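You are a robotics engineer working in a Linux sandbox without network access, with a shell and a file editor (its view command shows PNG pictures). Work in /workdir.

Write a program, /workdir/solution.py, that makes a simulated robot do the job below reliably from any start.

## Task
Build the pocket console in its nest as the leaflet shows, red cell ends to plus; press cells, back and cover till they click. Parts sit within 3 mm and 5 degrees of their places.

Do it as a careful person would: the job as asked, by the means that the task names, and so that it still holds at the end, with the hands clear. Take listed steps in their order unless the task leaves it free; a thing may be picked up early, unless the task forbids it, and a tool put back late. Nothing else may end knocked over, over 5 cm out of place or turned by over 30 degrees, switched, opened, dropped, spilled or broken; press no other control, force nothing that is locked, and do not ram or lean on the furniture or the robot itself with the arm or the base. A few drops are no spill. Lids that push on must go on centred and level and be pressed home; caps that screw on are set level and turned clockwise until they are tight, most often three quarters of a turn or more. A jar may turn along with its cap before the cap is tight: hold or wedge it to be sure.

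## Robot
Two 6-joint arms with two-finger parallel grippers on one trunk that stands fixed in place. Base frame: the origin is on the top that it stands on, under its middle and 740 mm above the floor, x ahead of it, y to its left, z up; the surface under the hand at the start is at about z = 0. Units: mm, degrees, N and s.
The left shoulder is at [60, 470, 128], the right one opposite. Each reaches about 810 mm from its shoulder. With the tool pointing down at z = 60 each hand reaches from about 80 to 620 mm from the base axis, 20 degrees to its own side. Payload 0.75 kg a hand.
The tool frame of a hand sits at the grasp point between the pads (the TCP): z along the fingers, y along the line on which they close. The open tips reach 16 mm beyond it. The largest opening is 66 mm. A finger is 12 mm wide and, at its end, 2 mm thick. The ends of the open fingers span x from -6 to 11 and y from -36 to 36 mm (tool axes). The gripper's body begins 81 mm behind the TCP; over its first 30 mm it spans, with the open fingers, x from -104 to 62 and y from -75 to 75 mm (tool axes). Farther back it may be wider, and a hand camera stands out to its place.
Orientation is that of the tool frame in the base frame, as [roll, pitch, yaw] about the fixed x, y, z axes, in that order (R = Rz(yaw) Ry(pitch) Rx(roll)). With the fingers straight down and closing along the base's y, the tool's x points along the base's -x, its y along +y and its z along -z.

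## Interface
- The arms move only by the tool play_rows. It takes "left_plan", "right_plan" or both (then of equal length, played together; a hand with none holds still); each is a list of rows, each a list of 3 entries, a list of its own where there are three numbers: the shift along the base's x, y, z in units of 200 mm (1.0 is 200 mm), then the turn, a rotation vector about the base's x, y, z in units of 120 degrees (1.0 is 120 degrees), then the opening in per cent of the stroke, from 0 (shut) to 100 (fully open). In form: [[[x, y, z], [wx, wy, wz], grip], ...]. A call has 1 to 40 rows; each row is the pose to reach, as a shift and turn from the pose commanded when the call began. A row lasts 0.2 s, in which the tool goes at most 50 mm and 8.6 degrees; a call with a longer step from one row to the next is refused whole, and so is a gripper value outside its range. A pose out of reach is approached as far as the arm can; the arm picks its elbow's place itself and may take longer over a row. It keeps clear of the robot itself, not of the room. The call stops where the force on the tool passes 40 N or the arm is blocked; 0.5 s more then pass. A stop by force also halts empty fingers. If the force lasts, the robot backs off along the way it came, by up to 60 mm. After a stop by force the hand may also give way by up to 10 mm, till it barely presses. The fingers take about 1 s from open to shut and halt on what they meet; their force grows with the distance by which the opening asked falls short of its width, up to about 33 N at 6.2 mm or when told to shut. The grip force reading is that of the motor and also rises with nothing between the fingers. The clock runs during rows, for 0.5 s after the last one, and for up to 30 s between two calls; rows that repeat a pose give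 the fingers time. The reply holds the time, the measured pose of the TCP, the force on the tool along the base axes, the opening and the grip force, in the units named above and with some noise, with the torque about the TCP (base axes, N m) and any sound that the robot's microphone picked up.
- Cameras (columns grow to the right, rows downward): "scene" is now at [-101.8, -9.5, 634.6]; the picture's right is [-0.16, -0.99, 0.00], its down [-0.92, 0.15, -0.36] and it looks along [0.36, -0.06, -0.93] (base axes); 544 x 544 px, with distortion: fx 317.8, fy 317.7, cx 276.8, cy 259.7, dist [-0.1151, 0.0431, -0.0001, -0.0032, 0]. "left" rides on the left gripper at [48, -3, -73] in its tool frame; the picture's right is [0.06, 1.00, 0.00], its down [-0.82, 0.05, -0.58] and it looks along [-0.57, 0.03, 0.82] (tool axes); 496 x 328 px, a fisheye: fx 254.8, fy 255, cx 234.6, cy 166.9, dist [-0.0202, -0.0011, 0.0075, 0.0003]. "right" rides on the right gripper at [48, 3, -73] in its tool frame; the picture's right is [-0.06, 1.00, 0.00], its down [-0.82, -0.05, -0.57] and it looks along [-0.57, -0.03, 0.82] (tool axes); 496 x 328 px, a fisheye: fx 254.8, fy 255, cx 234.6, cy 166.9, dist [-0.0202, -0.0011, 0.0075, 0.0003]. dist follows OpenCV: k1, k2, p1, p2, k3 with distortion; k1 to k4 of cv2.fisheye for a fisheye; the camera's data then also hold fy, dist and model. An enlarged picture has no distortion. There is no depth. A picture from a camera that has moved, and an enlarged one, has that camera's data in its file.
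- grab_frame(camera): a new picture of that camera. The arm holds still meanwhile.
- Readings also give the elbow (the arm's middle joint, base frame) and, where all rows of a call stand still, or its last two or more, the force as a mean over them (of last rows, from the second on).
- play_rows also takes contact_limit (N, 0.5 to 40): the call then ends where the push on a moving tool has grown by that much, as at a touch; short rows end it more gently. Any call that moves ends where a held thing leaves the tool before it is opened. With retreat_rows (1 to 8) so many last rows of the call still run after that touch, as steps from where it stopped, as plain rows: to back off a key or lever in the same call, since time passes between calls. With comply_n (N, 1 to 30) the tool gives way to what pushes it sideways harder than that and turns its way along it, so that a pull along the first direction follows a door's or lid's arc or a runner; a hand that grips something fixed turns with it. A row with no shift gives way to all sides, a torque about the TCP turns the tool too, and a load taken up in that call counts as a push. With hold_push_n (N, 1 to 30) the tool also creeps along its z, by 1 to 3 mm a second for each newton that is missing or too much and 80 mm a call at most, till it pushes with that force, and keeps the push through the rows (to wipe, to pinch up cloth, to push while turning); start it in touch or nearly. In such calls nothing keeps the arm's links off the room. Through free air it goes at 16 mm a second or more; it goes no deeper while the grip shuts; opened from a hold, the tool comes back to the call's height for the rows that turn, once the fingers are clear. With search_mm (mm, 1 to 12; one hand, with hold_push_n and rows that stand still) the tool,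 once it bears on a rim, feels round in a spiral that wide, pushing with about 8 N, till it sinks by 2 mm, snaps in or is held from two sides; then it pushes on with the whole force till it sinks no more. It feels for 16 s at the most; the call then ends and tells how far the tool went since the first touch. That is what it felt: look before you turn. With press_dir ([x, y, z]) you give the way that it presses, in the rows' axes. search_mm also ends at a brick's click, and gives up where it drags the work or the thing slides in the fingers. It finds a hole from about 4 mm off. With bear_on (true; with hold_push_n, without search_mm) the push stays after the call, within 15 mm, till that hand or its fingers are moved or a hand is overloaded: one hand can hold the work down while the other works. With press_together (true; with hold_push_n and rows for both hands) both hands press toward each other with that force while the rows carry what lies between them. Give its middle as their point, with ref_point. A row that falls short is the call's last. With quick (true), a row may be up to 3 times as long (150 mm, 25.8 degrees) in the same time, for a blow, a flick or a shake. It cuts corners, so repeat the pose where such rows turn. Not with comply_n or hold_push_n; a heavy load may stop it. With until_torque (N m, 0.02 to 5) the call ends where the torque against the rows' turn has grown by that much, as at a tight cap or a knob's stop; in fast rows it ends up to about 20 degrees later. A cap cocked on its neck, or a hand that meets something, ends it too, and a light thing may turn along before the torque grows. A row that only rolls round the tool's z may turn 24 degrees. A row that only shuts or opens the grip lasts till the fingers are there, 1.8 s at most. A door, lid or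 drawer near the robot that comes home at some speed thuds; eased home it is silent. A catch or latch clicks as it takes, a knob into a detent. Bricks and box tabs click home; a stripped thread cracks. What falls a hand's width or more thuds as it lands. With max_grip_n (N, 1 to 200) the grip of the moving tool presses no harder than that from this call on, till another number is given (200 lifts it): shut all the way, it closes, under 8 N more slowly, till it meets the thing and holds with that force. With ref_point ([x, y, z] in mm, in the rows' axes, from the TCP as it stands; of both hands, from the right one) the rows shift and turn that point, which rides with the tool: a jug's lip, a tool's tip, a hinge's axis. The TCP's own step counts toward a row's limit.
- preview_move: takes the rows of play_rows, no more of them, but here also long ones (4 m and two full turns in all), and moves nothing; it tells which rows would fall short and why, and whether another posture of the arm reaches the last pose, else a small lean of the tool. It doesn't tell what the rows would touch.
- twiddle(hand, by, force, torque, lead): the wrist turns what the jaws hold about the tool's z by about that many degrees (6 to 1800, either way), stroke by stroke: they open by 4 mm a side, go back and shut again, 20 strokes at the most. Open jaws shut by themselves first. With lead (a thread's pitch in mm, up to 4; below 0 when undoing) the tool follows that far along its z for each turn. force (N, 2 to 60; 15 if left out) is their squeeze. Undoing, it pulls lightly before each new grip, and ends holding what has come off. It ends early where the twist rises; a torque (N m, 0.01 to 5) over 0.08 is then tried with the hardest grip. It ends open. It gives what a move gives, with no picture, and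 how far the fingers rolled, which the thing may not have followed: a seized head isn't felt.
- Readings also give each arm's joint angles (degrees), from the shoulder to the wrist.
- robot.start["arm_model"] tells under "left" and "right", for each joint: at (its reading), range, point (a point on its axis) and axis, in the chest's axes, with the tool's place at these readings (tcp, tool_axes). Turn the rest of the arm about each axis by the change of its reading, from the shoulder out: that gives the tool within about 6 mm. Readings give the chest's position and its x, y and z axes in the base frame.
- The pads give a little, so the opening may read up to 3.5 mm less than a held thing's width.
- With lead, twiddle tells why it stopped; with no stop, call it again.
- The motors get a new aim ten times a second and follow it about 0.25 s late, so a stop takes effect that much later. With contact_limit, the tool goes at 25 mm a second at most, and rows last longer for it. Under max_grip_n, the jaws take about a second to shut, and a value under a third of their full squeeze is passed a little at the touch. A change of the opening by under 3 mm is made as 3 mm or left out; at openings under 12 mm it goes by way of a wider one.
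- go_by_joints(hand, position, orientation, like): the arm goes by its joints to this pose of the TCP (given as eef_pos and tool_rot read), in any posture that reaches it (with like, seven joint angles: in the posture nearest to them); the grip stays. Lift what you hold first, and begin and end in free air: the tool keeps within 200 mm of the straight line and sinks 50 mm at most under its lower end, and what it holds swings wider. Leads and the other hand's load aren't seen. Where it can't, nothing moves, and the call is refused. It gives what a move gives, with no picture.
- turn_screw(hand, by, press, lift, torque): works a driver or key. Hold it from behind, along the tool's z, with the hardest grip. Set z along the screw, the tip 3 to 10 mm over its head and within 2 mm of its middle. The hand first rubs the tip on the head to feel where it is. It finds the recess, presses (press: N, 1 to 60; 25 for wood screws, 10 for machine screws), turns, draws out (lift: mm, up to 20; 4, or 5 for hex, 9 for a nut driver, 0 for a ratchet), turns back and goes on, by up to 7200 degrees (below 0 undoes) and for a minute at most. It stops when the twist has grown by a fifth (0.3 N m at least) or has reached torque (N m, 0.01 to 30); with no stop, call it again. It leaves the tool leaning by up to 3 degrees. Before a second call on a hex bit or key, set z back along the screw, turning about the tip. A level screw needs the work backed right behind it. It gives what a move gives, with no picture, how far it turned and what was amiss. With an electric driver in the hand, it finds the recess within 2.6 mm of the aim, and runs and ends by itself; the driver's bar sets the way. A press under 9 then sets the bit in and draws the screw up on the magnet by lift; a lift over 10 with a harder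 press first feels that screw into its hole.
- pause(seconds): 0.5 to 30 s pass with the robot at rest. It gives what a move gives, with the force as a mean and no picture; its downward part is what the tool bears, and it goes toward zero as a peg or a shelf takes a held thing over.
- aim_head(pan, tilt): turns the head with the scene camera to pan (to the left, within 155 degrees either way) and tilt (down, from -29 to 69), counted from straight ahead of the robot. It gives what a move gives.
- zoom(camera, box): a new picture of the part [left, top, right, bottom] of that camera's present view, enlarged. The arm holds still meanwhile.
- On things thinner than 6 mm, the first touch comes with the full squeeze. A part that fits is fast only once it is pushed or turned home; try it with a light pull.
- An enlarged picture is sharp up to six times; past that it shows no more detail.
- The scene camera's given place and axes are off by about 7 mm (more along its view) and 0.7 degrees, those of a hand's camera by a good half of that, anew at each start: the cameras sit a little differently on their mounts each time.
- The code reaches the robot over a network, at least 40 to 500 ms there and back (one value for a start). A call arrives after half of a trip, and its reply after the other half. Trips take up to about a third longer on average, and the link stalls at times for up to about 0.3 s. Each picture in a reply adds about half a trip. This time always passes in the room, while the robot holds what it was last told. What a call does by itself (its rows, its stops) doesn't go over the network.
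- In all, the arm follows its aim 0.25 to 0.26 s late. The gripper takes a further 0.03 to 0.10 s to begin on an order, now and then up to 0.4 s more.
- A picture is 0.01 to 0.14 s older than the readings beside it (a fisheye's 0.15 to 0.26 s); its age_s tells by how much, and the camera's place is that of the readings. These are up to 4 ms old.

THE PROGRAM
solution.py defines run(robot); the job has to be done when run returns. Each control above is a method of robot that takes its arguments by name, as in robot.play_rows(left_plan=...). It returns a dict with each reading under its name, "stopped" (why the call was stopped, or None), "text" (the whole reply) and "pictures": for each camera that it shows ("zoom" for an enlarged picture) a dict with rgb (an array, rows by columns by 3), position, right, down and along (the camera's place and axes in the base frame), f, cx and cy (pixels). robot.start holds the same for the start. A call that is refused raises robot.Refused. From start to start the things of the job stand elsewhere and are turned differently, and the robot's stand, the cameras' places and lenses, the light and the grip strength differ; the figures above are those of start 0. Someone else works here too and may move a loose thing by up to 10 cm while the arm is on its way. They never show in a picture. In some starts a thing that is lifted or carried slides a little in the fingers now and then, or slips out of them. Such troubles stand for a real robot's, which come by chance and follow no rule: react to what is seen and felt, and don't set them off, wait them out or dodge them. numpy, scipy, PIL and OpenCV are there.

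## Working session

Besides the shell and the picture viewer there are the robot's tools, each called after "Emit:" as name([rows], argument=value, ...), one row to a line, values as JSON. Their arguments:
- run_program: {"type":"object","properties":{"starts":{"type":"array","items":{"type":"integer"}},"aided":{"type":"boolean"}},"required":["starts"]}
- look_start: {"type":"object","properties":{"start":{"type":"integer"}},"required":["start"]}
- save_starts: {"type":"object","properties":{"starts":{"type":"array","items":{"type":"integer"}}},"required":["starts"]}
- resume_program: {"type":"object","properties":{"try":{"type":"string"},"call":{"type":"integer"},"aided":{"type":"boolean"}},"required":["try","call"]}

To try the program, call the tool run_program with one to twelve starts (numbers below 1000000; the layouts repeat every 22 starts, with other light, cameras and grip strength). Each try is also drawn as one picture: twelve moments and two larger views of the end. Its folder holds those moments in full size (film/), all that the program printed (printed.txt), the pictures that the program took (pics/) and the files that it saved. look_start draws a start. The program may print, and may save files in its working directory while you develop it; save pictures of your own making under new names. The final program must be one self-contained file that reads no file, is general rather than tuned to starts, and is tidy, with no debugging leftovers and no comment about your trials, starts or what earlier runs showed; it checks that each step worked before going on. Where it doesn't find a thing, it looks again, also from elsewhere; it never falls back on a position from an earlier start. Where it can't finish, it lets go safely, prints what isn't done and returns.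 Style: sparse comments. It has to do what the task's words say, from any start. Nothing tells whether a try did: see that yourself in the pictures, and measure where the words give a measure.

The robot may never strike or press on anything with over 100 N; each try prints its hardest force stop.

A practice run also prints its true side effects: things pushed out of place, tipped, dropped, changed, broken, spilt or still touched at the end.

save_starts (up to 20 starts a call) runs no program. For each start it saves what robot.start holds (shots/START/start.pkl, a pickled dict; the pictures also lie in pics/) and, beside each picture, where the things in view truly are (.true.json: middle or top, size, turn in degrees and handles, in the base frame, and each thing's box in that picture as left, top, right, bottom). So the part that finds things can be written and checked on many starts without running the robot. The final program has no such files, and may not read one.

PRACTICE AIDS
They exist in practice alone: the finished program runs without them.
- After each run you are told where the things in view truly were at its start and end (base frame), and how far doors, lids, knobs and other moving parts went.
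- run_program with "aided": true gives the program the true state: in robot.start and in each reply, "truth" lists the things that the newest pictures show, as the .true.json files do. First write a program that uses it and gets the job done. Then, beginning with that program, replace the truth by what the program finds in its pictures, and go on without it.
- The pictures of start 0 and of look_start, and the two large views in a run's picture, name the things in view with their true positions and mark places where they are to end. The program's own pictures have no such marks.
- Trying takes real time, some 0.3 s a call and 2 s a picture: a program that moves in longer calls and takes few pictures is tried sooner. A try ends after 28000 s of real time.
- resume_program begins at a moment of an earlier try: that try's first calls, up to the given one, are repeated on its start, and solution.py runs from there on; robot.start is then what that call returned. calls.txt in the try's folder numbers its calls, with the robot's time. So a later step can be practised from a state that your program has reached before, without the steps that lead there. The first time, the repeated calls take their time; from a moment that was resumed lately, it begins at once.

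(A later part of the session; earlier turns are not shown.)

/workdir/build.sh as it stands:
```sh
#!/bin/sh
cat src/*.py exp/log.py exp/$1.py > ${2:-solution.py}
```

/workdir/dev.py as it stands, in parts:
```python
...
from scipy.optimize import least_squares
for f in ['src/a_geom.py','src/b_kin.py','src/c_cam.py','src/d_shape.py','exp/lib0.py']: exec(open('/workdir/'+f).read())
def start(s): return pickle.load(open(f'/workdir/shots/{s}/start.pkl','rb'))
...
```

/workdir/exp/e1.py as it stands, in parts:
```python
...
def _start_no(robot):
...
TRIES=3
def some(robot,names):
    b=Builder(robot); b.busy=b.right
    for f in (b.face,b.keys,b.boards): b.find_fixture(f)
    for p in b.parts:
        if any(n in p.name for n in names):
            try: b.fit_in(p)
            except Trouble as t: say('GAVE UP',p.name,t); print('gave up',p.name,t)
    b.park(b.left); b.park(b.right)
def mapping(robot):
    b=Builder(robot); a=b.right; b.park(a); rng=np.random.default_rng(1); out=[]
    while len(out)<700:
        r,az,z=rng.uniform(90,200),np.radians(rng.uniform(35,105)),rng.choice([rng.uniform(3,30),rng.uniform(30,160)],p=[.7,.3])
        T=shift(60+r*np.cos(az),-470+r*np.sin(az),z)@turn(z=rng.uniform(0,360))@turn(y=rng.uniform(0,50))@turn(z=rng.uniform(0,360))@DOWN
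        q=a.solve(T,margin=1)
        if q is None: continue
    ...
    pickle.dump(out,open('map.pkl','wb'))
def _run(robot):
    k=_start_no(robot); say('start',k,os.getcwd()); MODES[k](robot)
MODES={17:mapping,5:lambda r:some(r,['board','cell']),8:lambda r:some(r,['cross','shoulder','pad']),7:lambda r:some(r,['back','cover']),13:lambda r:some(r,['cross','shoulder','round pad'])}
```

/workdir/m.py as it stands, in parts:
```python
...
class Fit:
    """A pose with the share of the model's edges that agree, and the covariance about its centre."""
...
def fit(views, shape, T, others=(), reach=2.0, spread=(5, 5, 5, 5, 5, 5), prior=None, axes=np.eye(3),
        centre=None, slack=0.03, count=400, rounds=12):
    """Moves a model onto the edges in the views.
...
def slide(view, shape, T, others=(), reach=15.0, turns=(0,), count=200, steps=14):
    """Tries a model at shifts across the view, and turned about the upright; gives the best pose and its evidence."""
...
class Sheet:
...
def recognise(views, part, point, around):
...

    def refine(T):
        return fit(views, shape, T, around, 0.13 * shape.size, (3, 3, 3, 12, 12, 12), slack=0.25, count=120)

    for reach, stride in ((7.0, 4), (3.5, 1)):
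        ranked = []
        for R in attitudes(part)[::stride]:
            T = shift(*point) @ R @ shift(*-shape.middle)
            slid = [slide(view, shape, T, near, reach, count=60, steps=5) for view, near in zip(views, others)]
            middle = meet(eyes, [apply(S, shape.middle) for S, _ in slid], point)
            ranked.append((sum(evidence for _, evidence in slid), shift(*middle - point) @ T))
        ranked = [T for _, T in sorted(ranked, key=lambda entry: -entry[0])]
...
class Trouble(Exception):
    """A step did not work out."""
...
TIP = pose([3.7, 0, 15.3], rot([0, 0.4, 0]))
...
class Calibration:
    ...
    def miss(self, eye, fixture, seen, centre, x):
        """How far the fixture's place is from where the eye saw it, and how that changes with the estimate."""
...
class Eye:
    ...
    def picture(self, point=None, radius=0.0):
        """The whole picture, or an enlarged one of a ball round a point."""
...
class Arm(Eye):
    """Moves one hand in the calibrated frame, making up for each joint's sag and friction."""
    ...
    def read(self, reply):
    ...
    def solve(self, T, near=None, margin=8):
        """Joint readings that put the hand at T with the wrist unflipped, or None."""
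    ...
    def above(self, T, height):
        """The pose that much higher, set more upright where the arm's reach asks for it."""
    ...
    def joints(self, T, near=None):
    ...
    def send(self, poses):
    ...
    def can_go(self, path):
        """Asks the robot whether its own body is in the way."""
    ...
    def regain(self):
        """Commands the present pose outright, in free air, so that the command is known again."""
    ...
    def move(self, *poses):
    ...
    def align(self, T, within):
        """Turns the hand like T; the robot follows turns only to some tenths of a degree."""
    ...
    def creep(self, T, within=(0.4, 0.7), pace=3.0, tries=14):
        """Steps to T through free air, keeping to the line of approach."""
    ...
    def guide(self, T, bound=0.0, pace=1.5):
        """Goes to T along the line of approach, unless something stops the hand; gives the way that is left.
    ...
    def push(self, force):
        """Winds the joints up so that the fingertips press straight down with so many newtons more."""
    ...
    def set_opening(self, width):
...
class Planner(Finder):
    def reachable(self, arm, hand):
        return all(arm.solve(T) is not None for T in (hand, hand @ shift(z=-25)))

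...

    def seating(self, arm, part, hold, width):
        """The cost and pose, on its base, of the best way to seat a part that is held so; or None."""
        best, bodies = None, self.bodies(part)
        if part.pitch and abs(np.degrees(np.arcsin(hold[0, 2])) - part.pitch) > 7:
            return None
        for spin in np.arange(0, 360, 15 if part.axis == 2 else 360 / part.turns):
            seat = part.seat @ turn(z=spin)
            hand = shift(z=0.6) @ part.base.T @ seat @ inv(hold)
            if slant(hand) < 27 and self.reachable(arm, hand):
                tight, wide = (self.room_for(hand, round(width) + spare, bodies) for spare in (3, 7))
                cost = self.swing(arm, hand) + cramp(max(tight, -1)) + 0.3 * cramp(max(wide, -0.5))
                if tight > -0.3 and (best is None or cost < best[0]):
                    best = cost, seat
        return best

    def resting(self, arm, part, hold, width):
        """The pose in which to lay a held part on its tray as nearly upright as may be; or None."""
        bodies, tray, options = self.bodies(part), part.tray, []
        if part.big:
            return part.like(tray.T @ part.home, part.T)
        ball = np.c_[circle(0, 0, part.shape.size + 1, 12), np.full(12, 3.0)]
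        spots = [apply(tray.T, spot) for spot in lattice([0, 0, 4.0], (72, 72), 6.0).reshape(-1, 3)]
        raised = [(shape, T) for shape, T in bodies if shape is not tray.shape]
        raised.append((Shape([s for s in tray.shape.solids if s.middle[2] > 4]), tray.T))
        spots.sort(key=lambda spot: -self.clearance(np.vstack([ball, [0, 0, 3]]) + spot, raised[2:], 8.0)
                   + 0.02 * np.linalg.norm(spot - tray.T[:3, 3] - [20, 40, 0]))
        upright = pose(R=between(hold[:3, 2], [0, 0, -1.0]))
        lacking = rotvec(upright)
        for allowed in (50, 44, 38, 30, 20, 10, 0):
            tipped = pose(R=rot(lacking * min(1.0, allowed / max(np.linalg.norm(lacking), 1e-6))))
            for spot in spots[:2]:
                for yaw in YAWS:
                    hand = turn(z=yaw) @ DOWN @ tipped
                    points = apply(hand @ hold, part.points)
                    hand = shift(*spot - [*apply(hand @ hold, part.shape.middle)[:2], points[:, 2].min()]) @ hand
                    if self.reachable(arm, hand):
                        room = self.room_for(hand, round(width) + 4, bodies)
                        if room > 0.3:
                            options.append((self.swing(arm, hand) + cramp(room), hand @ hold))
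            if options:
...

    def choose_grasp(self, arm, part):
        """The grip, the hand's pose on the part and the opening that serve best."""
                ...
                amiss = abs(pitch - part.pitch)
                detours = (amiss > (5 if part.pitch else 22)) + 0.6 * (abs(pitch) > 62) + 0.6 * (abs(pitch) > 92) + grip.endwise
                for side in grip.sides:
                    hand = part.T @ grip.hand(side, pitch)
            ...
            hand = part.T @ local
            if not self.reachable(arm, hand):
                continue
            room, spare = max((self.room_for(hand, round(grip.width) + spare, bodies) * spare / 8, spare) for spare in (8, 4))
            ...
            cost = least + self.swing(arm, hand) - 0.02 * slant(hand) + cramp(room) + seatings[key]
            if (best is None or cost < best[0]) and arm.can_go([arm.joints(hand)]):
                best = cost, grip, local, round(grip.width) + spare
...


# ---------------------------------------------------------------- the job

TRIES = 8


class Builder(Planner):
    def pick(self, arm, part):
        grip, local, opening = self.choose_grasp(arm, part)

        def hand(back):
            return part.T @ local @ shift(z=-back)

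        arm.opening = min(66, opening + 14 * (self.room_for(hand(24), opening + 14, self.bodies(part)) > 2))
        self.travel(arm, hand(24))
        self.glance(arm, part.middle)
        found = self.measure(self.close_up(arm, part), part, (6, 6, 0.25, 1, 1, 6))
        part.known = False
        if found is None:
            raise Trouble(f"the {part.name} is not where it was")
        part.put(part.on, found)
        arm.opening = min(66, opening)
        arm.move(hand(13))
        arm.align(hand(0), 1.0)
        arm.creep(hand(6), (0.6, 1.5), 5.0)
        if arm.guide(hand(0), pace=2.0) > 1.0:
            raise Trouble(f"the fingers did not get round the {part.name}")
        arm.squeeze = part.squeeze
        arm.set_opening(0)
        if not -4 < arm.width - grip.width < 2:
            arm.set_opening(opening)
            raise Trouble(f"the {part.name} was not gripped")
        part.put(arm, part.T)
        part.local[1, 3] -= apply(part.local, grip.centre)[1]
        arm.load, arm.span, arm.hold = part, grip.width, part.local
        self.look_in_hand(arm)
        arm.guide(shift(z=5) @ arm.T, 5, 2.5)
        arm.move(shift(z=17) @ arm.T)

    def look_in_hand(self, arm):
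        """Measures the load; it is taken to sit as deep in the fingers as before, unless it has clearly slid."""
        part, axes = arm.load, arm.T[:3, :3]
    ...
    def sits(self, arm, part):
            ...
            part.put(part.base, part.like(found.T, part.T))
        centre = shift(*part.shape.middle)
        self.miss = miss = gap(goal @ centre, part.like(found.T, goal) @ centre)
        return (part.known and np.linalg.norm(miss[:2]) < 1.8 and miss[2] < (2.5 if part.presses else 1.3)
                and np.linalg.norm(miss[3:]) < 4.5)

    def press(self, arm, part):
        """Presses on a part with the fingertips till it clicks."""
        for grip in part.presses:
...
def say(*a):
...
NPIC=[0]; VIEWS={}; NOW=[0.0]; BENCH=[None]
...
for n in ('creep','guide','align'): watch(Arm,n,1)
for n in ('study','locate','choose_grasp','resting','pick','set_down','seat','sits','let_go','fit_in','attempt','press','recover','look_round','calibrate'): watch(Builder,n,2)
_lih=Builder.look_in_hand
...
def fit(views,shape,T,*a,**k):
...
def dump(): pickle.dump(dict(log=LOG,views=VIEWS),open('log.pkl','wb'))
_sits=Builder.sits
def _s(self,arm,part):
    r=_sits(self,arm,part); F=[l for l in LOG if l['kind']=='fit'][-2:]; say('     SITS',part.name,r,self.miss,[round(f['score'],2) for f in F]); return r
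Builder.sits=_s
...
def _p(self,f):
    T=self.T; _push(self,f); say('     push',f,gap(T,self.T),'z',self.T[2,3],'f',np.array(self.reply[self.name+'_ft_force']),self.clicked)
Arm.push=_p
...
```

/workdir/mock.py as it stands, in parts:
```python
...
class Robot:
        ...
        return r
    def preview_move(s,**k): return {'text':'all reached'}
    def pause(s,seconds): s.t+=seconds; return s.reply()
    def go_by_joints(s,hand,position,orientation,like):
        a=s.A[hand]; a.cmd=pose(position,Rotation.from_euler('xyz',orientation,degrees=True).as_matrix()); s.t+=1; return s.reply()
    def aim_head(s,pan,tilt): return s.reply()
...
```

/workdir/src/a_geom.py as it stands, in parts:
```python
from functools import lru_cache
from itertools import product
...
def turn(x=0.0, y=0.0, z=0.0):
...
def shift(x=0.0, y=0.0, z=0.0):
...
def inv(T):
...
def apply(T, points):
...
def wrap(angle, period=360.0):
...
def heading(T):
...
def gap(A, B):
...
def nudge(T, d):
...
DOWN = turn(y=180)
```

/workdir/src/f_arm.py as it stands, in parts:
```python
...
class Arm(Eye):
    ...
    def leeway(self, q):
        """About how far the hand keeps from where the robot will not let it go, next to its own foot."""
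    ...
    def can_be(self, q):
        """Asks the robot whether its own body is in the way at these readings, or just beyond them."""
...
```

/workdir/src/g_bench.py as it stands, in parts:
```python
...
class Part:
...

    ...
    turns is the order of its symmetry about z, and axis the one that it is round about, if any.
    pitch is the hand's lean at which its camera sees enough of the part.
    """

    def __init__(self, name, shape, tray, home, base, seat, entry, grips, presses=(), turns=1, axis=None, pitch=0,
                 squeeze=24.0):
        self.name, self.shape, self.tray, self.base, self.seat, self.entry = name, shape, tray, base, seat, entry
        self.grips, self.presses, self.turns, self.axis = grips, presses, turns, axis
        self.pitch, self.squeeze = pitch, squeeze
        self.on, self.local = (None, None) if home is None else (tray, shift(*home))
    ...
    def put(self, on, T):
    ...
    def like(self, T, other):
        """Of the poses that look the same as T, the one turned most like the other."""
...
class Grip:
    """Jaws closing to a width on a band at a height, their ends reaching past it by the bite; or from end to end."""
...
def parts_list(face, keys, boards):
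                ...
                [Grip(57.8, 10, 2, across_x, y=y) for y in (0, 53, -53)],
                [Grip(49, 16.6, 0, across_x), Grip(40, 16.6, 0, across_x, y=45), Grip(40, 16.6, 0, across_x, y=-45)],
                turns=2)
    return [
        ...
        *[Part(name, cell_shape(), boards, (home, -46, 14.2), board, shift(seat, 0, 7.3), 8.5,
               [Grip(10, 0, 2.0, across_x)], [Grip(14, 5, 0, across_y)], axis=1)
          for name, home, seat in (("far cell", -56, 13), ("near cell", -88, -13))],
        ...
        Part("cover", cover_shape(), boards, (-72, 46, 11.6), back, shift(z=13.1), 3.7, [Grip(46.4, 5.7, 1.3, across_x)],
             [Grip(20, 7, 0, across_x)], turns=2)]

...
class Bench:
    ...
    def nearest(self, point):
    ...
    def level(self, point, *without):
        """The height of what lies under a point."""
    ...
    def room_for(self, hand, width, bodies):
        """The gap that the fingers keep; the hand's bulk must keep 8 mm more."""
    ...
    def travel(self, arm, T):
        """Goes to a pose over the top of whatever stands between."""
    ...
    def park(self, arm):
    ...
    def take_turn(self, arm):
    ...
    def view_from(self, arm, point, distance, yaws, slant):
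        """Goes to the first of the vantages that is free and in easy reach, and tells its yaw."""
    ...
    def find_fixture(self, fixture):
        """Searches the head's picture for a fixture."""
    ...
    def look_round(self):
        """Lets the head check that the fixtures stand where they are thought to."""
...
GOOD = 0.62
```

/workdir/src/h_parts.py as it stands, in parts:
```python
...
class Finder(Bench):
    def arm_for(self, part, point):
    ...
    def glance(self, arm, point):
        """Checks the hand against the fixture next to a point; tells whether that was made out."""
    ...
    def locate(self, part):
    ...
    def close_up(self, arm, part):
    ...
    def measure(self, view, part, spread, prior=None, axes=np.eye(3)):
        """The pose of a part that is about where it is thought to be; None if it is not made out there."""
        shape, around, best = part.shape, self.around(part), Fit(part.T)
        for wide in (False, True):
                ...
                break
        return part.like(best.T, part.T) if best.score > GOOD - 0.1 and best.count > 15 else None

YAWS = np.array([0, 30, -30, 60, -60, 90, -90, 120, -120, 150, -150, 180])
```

```bash
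cd /workdir && python - <<'E'
def sub(f,a,b,n=1):
    s=open(f).read(); assert a in s,(f,a); open(f,'w').write(s.replace(a,b,n))
def between(f,a,b,new):
    s=open(f).read(); i=s.index(a); j=s.index(b,i); open(f,'w').write(s[:i]+new+s[j:])
f='src/h_parts.py'
between(f,'        shape, around, best = part.shape, self.around(part), Fit(part.T)','        return part.like(best.T, part.T) if','''        def refine(T):
            return fit([view], part.shape, T, around, 1.5, spread, part.T if prior is None else prior, axes)

        around = self.around(part)
        best = refine(part.T)
        if best.score < GOOD + 0.12:
            best = max(best, refine(slide(view, part.shape, part.T, around(view), 5.0, (-6, 0, 6))[0]), key=lambda f: f.score)
        if part.pitch:
            best = max([best] + [refine(best.T @ turn(z=spin)) for spin in (-16, -8, 8, 16)], key=lambda f: f.evidence)
''')
f='src/i_plan.py'
between(f,'    def reachable(','    def seating(','''    def reachable(self, arm, hand, leeway=10.0):
        readings = [arm.solve(T) for T in (hand, hand @ shift(z=-25))]
        return all(q is not None and arm.leeway(q) > leeway for q in readings)

    def swing(self, arm, hand):
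        """A small cost for hands that are tilted, turned far from the arm's own direction, or close to its foot."""
        q = arm.solve(hand)
        return (0.02 * slant(hand) + 0.002 * abs(q[5]) + 0.01 * max(0.0, abs(q[5]) - 140)
                + 0.06 * max(0.0, 15 - arm.leeway(q)))

''')
sub(f,'''        if part.pitch and abs(np.degrees(np.arcsin(hold[0, 2])) - part.pitch) > 7:
''','''        if abs(hold[0, 3]) > 25 or part.pitch and abs(np.degrees(np.arcsin(hold[0, 2])) - part.pitch) > 7:
''')
sub(f,'if slant(hand) < 27 and','if slant(hand) < 29 and')
sub(f,'''        """The pose in which to lay a held part on its tray as nearly upright as may be; or None."""
        bodies, tray, options = self.bodies(part), part.tray, []
        if part.big:
            return part.like(tray.T @ part.home, part.T)
''','''        """The pose in which to lay a held part on the hand's tray as nearly upright as may be; or None."""
        bodies, tray, options = self.bodies(part), arm.tray, []
        if part.home is not None and part.tray is tray:
            home = part.like(tray.T @ part.home, part.T)
            if slant(home @ inv(hold)) < 50 and self.reachable(arm, home @ inv(hold)):
                return home
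''')
sub(f,'''                detours = (amiss > (5 if part.pitch else 22)) + 0.6 * (abs(pitch) > 62) + 0.6 * (abs(pitch) > 92) + grip.endwise
''','''                detours = ((amiss > (5 if part.pitch else 27)) + 0.6 * (abs(pitch) > 62) + 0.6 * (abs(pitch) > 92)
                           + grip.endwise + (grip.centre[1] != 0))
''')
sub(f,'if not self.reachable(arm, hand):\n                continue','if not self.reachable(arm, hand, -6):\n                continue')
sub(f,'arm.can_go([arm.joints(hand)])','arm.can_be(arm.joints(hand))')
open('src/j_job.py','w').write('''

# ---------------------------------------------------------------- the job

TRIES = 8


class Builder(Planner):
    def pick(self, arm, part):
        def hand(back):
            return part.T @ local @ shift(z=-back)

        part.known = False
        grip, local, opening = self.choose_grasp(arm, part)
        arm.opening = min(66, opening + 14 * (self.room_for(hand(24), opening + 14, self.bodies(part)) > 2))
        self.travel(arm, hand(24))
        self.glance(arm, part.middle)
        found = self.measure(self.close_up(arm, part), part, (6, 6, 0.25, 1, 1, 6))
        if found is None:
            raise Trouble(f"the {part.name} is not where it was")
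        part.put(part.on, found)
        arm.opening = min(66, opening)
        arm.move(hand(13))
        arm.align(hand(0), 1.0)
        arm.creep(hand(6), (0.6, 1.5), 5.0)
        if arm.guide(hand(0), pace=2.0) > 1.0:
            raise Trouble(f"the fingers did not get round the {part.name}")
        arm.squeeze = part.squeeze
        arm.set_opening(0)
        if not -4 < arm.width - grip.width < 2:
            arm.set_opening(opening)
            raise Trouble(f"the {part.name} was not gripped")
        part.put(arm, part.T)
        part.local[1, 3] -= apply(part.local, grip.centre)[1]
        arm.load, arm.span, arm.hold = part, grip.width, part.local
        self.look_in_hand(arm)
        arm.guide(shift(z=5) @ arm.T, 5, 2.5)
        arm.move(shift(z=17) @ arm.T)

    def look_in_hand(self, arm):
        """Measures the load; it is taken to sit as deep in the fingers as before, unless it has clearly slid."""
        part, axes = arm.load, arm.T[:3, :3]
        if arm.width < arm.span - 4.5:
            raise Trouble(f"the {part.name} has slipped out")
        view, centre = self.close_up(arm, part), shift(*part.shape.middle)
        free = self.measure(view, part, (3, 0.6, 3, 3, 12, 6), None, axes)
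        if free is None:
            return False
        part.put(arm, free)
        slid = gap(arm.hold @ centre, part.local @ centre)
        if abs(slid[2]) > (2.6 if part.axis == 1 else 1.3) or abs(slid[4]) > 7:
            arm.hold = part.local
        firm = self.measure(view, part, (3, 0.4, 0.2, 2, 2, 6), arm.T @ arm.hold, axes)
        part.put(arm, free if firm is None else firm)
        return True

    def let_go(self, arm, on):
        part, arm.load = arm.load, None
        part.put(on, part.T)
        bodies, span = self.bodies(part), round(arm.span)
        spare = next((spare for spare in (12, 9, 7, 5) if self.room_for(arm.T, span + spare, bodies) > 0.3), 3)
        arm.set_opening(span + spare)
        arm.creep(arm.T @ shift(z=-7), (1.0, 2.5), 2.0, 8)
        arm.move(arm.T @ shift(z=-18))

    def set_down(self, arm):
        part = arm.load
        for _ in range(2):
            rest = self.resting(arm, part, part.local, arm.span)
            if rest is None:
                raise Trouble(f"there is no place to lay the {part.name} down")
            self.travel(arm, shift(z=16) @ rest @ inv(part.local))
            if self.glance(arm, rest[:3, 3]):
                break
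            self.look_round()
        else:
            raise Trouble(f"the {arm.tray.name} is not made out")
        arm.move(shift(z=7) @ rest @ inv(part.local))
        arm.guide(rest @ inv(part.local), 1.0, 2.0)
        self.let_go(arm, arm.tray)

    def sight_base(self, arm, part):
        base = part.base
        seen = self.glance(arm, apply(base.T, part.seat[:3, 3]))
        if isinstance(base, Part):
            found = self.measure(self.close_up(arm, base), base, (1.5, 1.5, 0.3, 0.5, 0.5, 1))
            seen = found is not None
            if seen:
                base.put(base.on, found)
        if not seen:
            raise Trouble(f"the {base.name} is not made out")

    def seat(self, arm, seat):
        """Lowers the held part into its seat and lets go of it."""
        def hand(up):
            return shift(z=up) @ part.base.T @ seat @ inv(part.local)

        part = arm.load
        blind, rim = part.shape.size > 60, part.entry
        for side in (-65, 65) if blind else (0,):
            self.travel(arm, shift(side) @ hand(rim + 14))
            self.sight_base(arm, part)
        self.look_in_hand(arm)
        self.travel(arm, hand(rim + 7))
        for peck in range(7):
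            aside = turn(z=137 * peck) @ [0.5 * (peck > 1), 0, 0, 1]
            arm.align(hand(0), min(1.0, 20 / part.shape.size))
            arm.creep(hand(rim + 3), (0.7, 1.0))
            if not blind:
                self.sight_base(arm, part)
            if not self.look_in_hand(arm):
                raise Trouble(f"the {part.name} is not made out in the hand")
            arm.align(hand(0), min(1.5, 30 / part.shape.size))
            arm.creep(shift(*aside[:3]) @ hand(rim + 2), (0.25, 0.8))
            left = arm.guide(shift(*aside[:3]) @ hand(0), rim - 0.8)
            if left < np.clip(rim - 2, 1.2, 2.5) + part.proud:
                return self.let_go(arm, part.base)
            arm.guide(hand(max(left, rim) + 2.5), max(left, rim) + 2.5, 2.0)
        raise Trouble(f"the {part.name} does not go into its seat")

    def sits(self, arm, part):
        """Looks from two sides whether a part lies in its place, or, till it has clicked, just above it."""
        middle, views = apply(part.base.T @ part.seat, part.shape.middle), []
        arm.opening = 66
        for slant in (10, 40):
            order = sorted(YAWS, key=lambda yaw: abs(wrap(yaw - heading(arm.T @ DOWN))))
            self.view_from(arm, middle, 105 + 1.3 * part.shape.size, order, slant)
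            self.glance(arm, middle)
            views.append(arm.picture(middle, part.shape.size + 8))
        goal = part.base.T @ part.seat
        found = max((fit(views, part.shape, T, self.around(part), 2.0, (3, 3, 3, 6, 6, 0.1 if part.pitch else 6), slack=0.1)
                     for T in (part.T, part.like(goal, part.T))), key=lambda f: f.evidence)
        part.known = found.score > GOOD - 0.1
        if part.known:
            part.put(part.base, part.like(found.T, part.T))
        centre, high = shift(*part.shape.middle), 1.3 + (0 if part.clicked else part.proud)
        self.miss = miss = gap(goal @ centre, part.like(found.T, goal) @ centre)
        return (part.known and np.linalg.norm(miss[:2]) < 1.8 and miss[2] < high
                and np.linalg.norm(miss[3:]) < 3.5 * high * min(1.0, 40 / part.shape.size))

    def press(self, arm, part):
        """Presses on a part with the fingertips till it clicks."""
        for grip in part.presses:
            hands = [part.T @ grip.hand(side) for side in grip.sides]
            hand = min((T for T in hands if self.reachable(arm, T)), key=lambda T: self.swing(arm, T))
            arm.opening = grip.width
            self.travel(arm, shift(z=10) @ hand)
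            arm.creep(shift(z=2.5) @ hand, (0.6, 1.0))
            arm.guide(shift(z=-part.proud - 1) @ hand, 8)
            force, spot = 0, arm.T
            while force < 36 and not arm.clicks and np.linalg.norm(arm.left(spot)[:2]) < 3:
                arm.push(4)
                force += 4
            arm.push(-force)
            arm.move(shift(z=20) @ arm.T)
            if arm.clicks:
                return
        raise Trouble(f"the {part.name} did not click")

    def recover(self):
        """Gets the hand that was at work clear after a mishap, and lays down what it still holds."""
        arm, part = self.busy, self.busy.load
        arm.send([arm.command] * 3)
        if part and arm.width < arm.span - 4.5:
            arm.load, middle = None, part.middle
            fall = middle[2] - self.level(middle, part) - part.shape.middle[2]
            part.put(self.nearest(middle), shift(z=-fall) @ part.T)
        if arm.T[2, 3] < 90:
            arm.move(arm.above(arm.T, 25) if arm.load else arm.above(arm.T @ shift(z=-12), 15))
        if arm.lost:
            arm.regain()
        if arm.load:
            self.set_down(arm)

    def attempt(self, part):
        if not part.known:
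            self.locate(part)
        arm, goal = self.arm_for(part, part.middle), part.base.T @ part.seat
        self.take_turn(arm)
        if np.linalg.norm(gap(goal, part.like(part.T, goal))[:3]) > 7 or not self.sits(arm, part):
            if part.clicked or not part.known:
                return False
            self.pick(arm, part)
            seating = self.look_in_hand(arm) and self.seating(arm, part, part.local, arm.span)
            if not seating:
                return self.set_down(arm)
            arm.clicks = 0
            self.seat(arm, seating[1])
            if not self.sits(arm, part):
                return False
        if part.presses and not part.clicked:
            if not arm.clicks:
                self.press(arm, part)
            part.clicked = True
            return self.sits(arm, part)
        return True

    def fit_in(self, part):
        reason, upset = f"the {part.name} does not stay in its seat", False
        for _ in range(TRIES):
            try:
                if upset:
                    self.recover()
                    self.look_round()
                upset = False
                if self.attempt(part):
                    return
            except Trouble as trouble:
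                reason, upset = str(trouble), True
        raise Trouble(reason)

    def take_stock(self):
        for fixture in (self.face, self.keys, self.boards):
            self.find_fixture(fixture)
        for part in self.parts:
            if not part.known:
                with suppress(Trouble):
                    self.locate(part)

    def withdraw(self):
        for _ in range(3):
            with suppress(Trouble):
                if self.busy.load or self.busy.T[2, 3] < 90:
                    self.recover()
                self.park(self.left)
                return self.park(self.right)


def run(robot):
    builder = Builder(robot)
    todo = list(builder.parts)
    try:
        builder.take_stock()
        while todo:
            builder.fit_in(todo[0])
            todo.pop(0)
    except Trouble as trouble:
        print(f"Stopped because {trouble}. Not fitted: {', '.join(part.name for part in todo)}.")
    builder.withdraw()
''')
sub('src/a_geom.py','from functools','from contextlib import suppress\nfrom functools')
f='src/g_bench.py'
sub(f,'''                 squeeze=24.0):''','''                 squeeze=24.0, proud=0.0):''')
sub(f,'self.pitch, self.squeeze = pitch, squeeze','self.pitch, self.squeeze, self.proud = pitch, squeeze, proud')
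sub(f,'''    pitch is the hand's lean at which its camera sees enough of the part.
''','''    pitch is the hand's lean at which its camera sees enough of the part.
    One that clicks home may stand proud by so much till it is pressed.
''')
sub(f,'''y=-45)],
                turns=2)''','''y=-45)],
                turns=2, proud=2.5)''')
sub(f,'[Grip(14, 5, 0, across_y)], axis=1)','[Grip(14, 5, 0, across_y)], axis=1, proud=4.5)')
sub(f,'[Grip(20, 7, 0, across_x)], turns=2)]','[Grip(20, 7, 0, across_x)], turns=2, proud=2.5)]')
f='exp/log.py'
sub(f,'self.clicked)','self.clicks)')
sub(f,"for n in ('study',","for n in ('take_stock','study',")
sub('mock.py',"    def preview_move(s,**k): return {'text':'all reached'}","""    def preview_move(s,**k):
        n=[x for x in k if x.endswith('_plan')][0]; a=s.A[n[:-5]]; d,w,_=k[n][-1]; H=nudge(a.cmd,np.r_[np.array(d)*200,np.array(w)*120])@TIP
        c=apply(H,Arm.HULL[:,:3])-[*a.ch.point[1][:2],30]; c[:,2]=np.maximum(c[:,2],0)
        return {'text':'all reached' if np.min(np.linalg.norm(c,axis=1)-Arm.HULL[:,3])>0 else 'no clear posture'}""")
E
./build.sh e0 m.py; (OMP_NUM_THREADS=1 timeout 570 python mock.py 2 m.py > o1.txt 2>&1 &) ; OMP_NUM_THREADS=1 timeout 570 python mock.py 0 m.py > o2.txt 2>&1; tail -n 5 o1.txt o2.txt | cut -c1-600; grep -h "fit_in\|!!\|take_stock" mockrun/0/say.txt mockrun/2/say.txt | sed 's/  */ /g' | cut -c1-130
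```

```text
==> o1.txt <==
Stopped because the speaker was not gripped. Not fitted: speaker, screen, teal key, orange key, cross key, left shoulder key, right shoulder key, oval pad, round pad, board, far cell, near cell, back, cover.
sim 480 real 111

==> o2.txt <==
  mock: t=852 overlap -1.4 at [166. -84.  28.] round pad []
Stopped because the far cell does not stay in its seat. Not fitted: far cell, near cell, back, cover.
sim 1294 real 238
speaker [0. 0. 0. 0. 0. 0.]; screen [0. 0. 0. 0. 0. 0.]; teal key [0. 0. 0. 0. 0. 0.]; orange key [0. 0. 0. 0. 0. 0.]; cross key [0. 0. 0. 0. 0. 0.]; left shoulder key [0. 0. 0. 0. 0. 0.]; right shoulder key [0. 0. 0. 0. 0. 0.]; oval pad [0. 0. 0. 0. 0. 0.]; round pad [0. 0. 0. 0. 0. 0.]; board [0. 0. 0. 0. 0. 0.]; far cell [ 1.2  0.2  2.7 -0.   0.  -0.7]; 
 0+103#61 take_stock [26] -> None
 103+19 #63 pick right speaker [11] -> !! the speaker was not gripped
 103+19 #63 attempt speaker [11] -> !! the speaker was not gripped
 143+17 #74 pick right speaker [10] -> !! the speaker was not gripped
 129+31 #74 attempt speaker [14] -> !! the speaker was not gripped
 181+20 #85 pick right speaker [12] -> !! the speaker was not gripped
 167+33 #85 attempt speaker [16] -> !! the speaker was not gripped
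 221+18 #96 pick right speaker [10] -> !! the speaker was not gripped
 208+31 #96 attempt speaker [14] -> !! the speaker was not gripped
 103+217#117fit_in speaker [110] -> None
 321+47 #129fit_in screen [33] -> None
 367+120#157fit_in teal key [79] -> None
 487+54 #169fit_in orange key [38] -> None
 542+109#192fit_in cross key [72] -> None
 651+49 #204fit_in left shoulder key [36] -> None
 700+56 #216fit_in right shoulder key [42] -> None
 755+53 #228fit_in oval pad [39] -> None
 808+274#304fit_in round pad [205] -> None
1082+81 #323fit_in board [47] -> None
1163+124#369fit_in far cell [81] -> !! the far cell does not stay in its seat
 0+201#93 take_stock [45] -> None
 201+6 #95 pick right speaker [1] -> !! the speaker is not where it was
 201+6 #95 attempt speaker [1] -> !! the speaker is not where it was
 231+5 #106 pick right speaker [1] -> !! the speaker is not where it was
 215+20 #106 attempt speaker [5] -> !! the speaker is not where it was
 261+6 #117 pick right speaker [1] -> !! the speaker is not where it was
 246+22 #117 attempt speaker [5] -> !! the speaker is not where it was
 293+20 #128 pick right speaker [11] -> !! the speaker was not gripped
 278+35 #128 attempt speaker [15] -> !! the speaker was not gripped
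 336+20 #139 pick right speaker [11] -> !! the speaker was not gripped
 320+35 #139 attempt speaker [15] -> !! the speaker was not gripped
 378+6 #150 pick right speaker [1] -> !! the speaker is not where it was
 363+21 #150 attempt speaker [5] -> !! the speaker is not where it was
 409+20 #161 pick right speaker [11] -> !! the speaker was not gripped
 394+36 #161 attempt speaker [15] -> !! the speaker was not gripped
 452+20 #172 pick right speaker [11] -> !! the speaker was not gripped
 437+36 #172 attempt speaker [15] -> !! the speaker was not gripped
 201+271#172fit_in speaker [99] -> !! the speaker was not gripped
```

```bash
cd /workdir && python - <<'E'
def sub(f,a,b,n=1):
    s=open(f).read(); assert a in s,(f,a); open(f,'w').write(s.replace(a,b,n))
def between(f,a,b,new):
    s=open(f).read(); i=s.index(a); j=s.index(b,i); open(f,'w').write(s[:i]+new+s[j:])
f='src/j_job.py'
sub(f,'''    def sits(self, arm, part):
        """Looks from two sides whether a part lies in its place, or, till it has clicked, just above it."""''','''    def inspect(self, arm, part):
        """Looks at a part's seat from two sides, and tells how high the part stands in it; infinity if it lies amiss."""''')
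between(f,'        centre, high = shift(','    def press(','''        centre = shift(*part.shape.middle)
        self.miss = miss = gap(goal @ centre, part.like(found.T, goal) @ centre)
        if not part.known or np.linalg.norm(miss[:2]) > 1.8:
            return np.inf
        return max(miss[2], np.linalg.norm(miss[3:]) * max(1.0, part.shape.size / 40) / 3.5)

''')
between(f,'        if np.linalg.norm(gap(goal, part.like(part.T, goal))[:3]) > 7','    def fit_in(','''        high = self.inspect(arm, part) if np.linalg.norm(gap(goal, part.T)[:3]) < 7 else np.inf
        if high > FLUSH + part.proud and part.known and not part.clicked:
            self.pick(arm, part)
            seating = self.look_in_hand(arm) and self.seating(arm, part, part.local, arm.span)
            if not seating:
                return self.set_down(arm)
            arm.clicks = 0
            self.seat(arm, seating[1])
            part.clicked, high = arm.clicks > 0, self.inspect(arm, part)
        if part.presses and high < FLUSH + part.proud and (high > FLUSH or not part.clicked):
            self.press(arm, part)
            high = self.inspect(arm, part)
        return high < FLUSH and (part.clicked or not part.presses)

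''')
sub(f,'TRIES = 8','TRIES, FLUSH = 8, 1.3')
sub(f,'''        for grip in part.presses:
            hands''','''        arm.clicks = 0
        for grip in part.presses:
            hands''')
sub(f,'''            if arm.clicks:
                return
        raise Trouble(f"the {part.name} did not click")''','''            if arm.clicks:
                part.clicked = True
                return
        raise Trouble(f"the {part.name} did not click")''')
sub(f,'part.clicked, high = arm.clicks > 0, self','part.clicked, high = bool(part.presses and arm.clicks), self')
f='exp/log.py'
s=open(f).read().replace("'sits',","").replace('Builder.sits','Builder.inspect').replace("say('     SITS',part.name,r,","say(f'{NOW[0]:4.0f}    #{NPIC[0]:<3}   SITS',part.name,r,"); open(f,'w').write(s)
f='exp/e1.py'
between(f,'TRIES=3','def _run(robot)','''TRIES=4
def some(robot,names):
    b=Builder(robot); todo=[p for p in b.parts if any(n in p.name for n in names)]
    for p in b.parts:
        if not p.known and p not in todo: p.known=True
    b.take_stock()
    for p in todo:
        try: b.fit_in(p)
        except Trouble as t:
            say('GAVE UP',p.name,t); print('gave up',p.name,t); b.withdraw()
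            if p.name in('board','back'): break
    b.withdraw()
BIG=['board','cell','back','cover']; LOOSE=['speaker','teal','orange','cross']; SMALL=LOOSE+['screen','shoulder','pad']
''')
between(f,'def _run(robot)','13:lambda r','''def _run(robot):
    k=_start_no(robot); say('start',k,os.getcwd()); some(robot,MODES[k])
MODES={5:BIG,7:BIG,13:BIG,0:LOOSE,15:LOOSE,4:LOOSE,9:LOOSE,16:LOOSE,17:LOOSE,12:LOOSE,8:SMALL,3:SMALL}
#''')
E
./build.sh e1; cp solution.py m.py; (OMP_NUM_THREADS=1 timeout 570 python mock.py 7 m.py > o1.txt 2>&1 &) ; OMP_NUM_THREADS=1 timeout 570 python mock.py 17 m.py > o2.txt 2>&1; tail -n 5 o1.txt o2.txt | cut -c1-600; grep -h "fit_in\|attempt.*!!\|Error\|SITS" mockrun/7/say.txt mockrun/17/say.txt | sed 's/  */ /g' | cut -c1-130
```

```text
==> o1.txt <==
gave up far cell the far cell does not stay in its seat
gave up near cell the near cell did not click
gave up back the face is not made out
sim 582 real 84
board [0. 0. 0. 0. 0. 0.]; far cell [ 3.5 -3.5  8.5  0.   0.  -0.1]; near cell [ 5.3 -0.5  5.4 -0.   0.  -0. ]; 
==> o2.txt <==
sim 445 real 93
speaker [0. 0. 0. 0. 0. 0.]; teal key [0. 0. 0. 0. 0. 0.]; orange key [0. 0. 0. 0. 0. 0.]; cross key [ 0.  0.  0.  0.  0. -0.]; 
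 88 #25 SITS board 0.04 [-0.05 -0.13 -0.35 0.04 -0.08 0.01] [0.93, 0.93]
 0+88 #25 fit_in board [52] -> None
 144 #39 SITS far cell 0.23 [ 0.34 -0.26 -2. -0.28 0. -0.74] [0.97, 0.92]
 169 #43 SITS far cell inf [-2.41 0.62 1.19 2.89 0. -0.03] [0.22, 0.24]
 88+91 #49 fit_in far cell [61] -> !! the far cell does not stay in its seat
 246 #63 SITS near cell 0.08 [-0.14 -0.01 -0.07 0.11 -0. 0.25] [0.98, 0.93]
 183+85 #63 attempt near cell [61] -> !! the near cell did not click
 283 #70 SITS near cell inf [-0.99 0.61 2.13 0.4 0. -0.04] [0.22, 0.3]
 350 #90 SITS near cell 0.04 [-0.01 0.04 0.04 -0.02 0. -0.12] [0.97, 0.93]
 283+91 #90 attempt near cell [58] -> !! the near cell did not click
 387 #97 SITS near cell inf [-0.95 0.64 1.76 2.09 0. 0.53] [0.17, 0.17]
 183+204#97 fit_in near cell [129] -> !! the near cell did not click
 394+4 #99 attempt back [1] -> !! the back is not where it was
 450+36 #124 attempt back [18] -> !! the face is not made out
 513+45 #139 attempt back [21] -> !! the face is not made out
 394+163#139fit_in back [88] -> !! the face is not made out
 159 #73 SITS speaker 0.44 [-0.01 -0.02 -0.36 -1.31 -0.81 -0. ] [0.83, 0.84]
 110+49 #73 fit_in speaker [33] -> None
 269 #96 SITS teal key 0.06 [ 0.01 -0.03 -0.05 -0.21 -0.04 0. ] [0.88, 0.89]
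 159+110#96 fit_in teal key [67] -> None
 382 #119 SITS orange key 0.02 [ 0.01 -0.01 -0.09 -0.02 -0.07 0. ] [0.88, 0.88]
 269+113#119fit_in orange key [64] -> None
 437 #131 SITS cross key 0.03 [-0.01 0.01 -0.06 -0.09 -0.01 0. ] [0.89, 0.89]
 382+55 #131fit_in cross key [36] -> None
```

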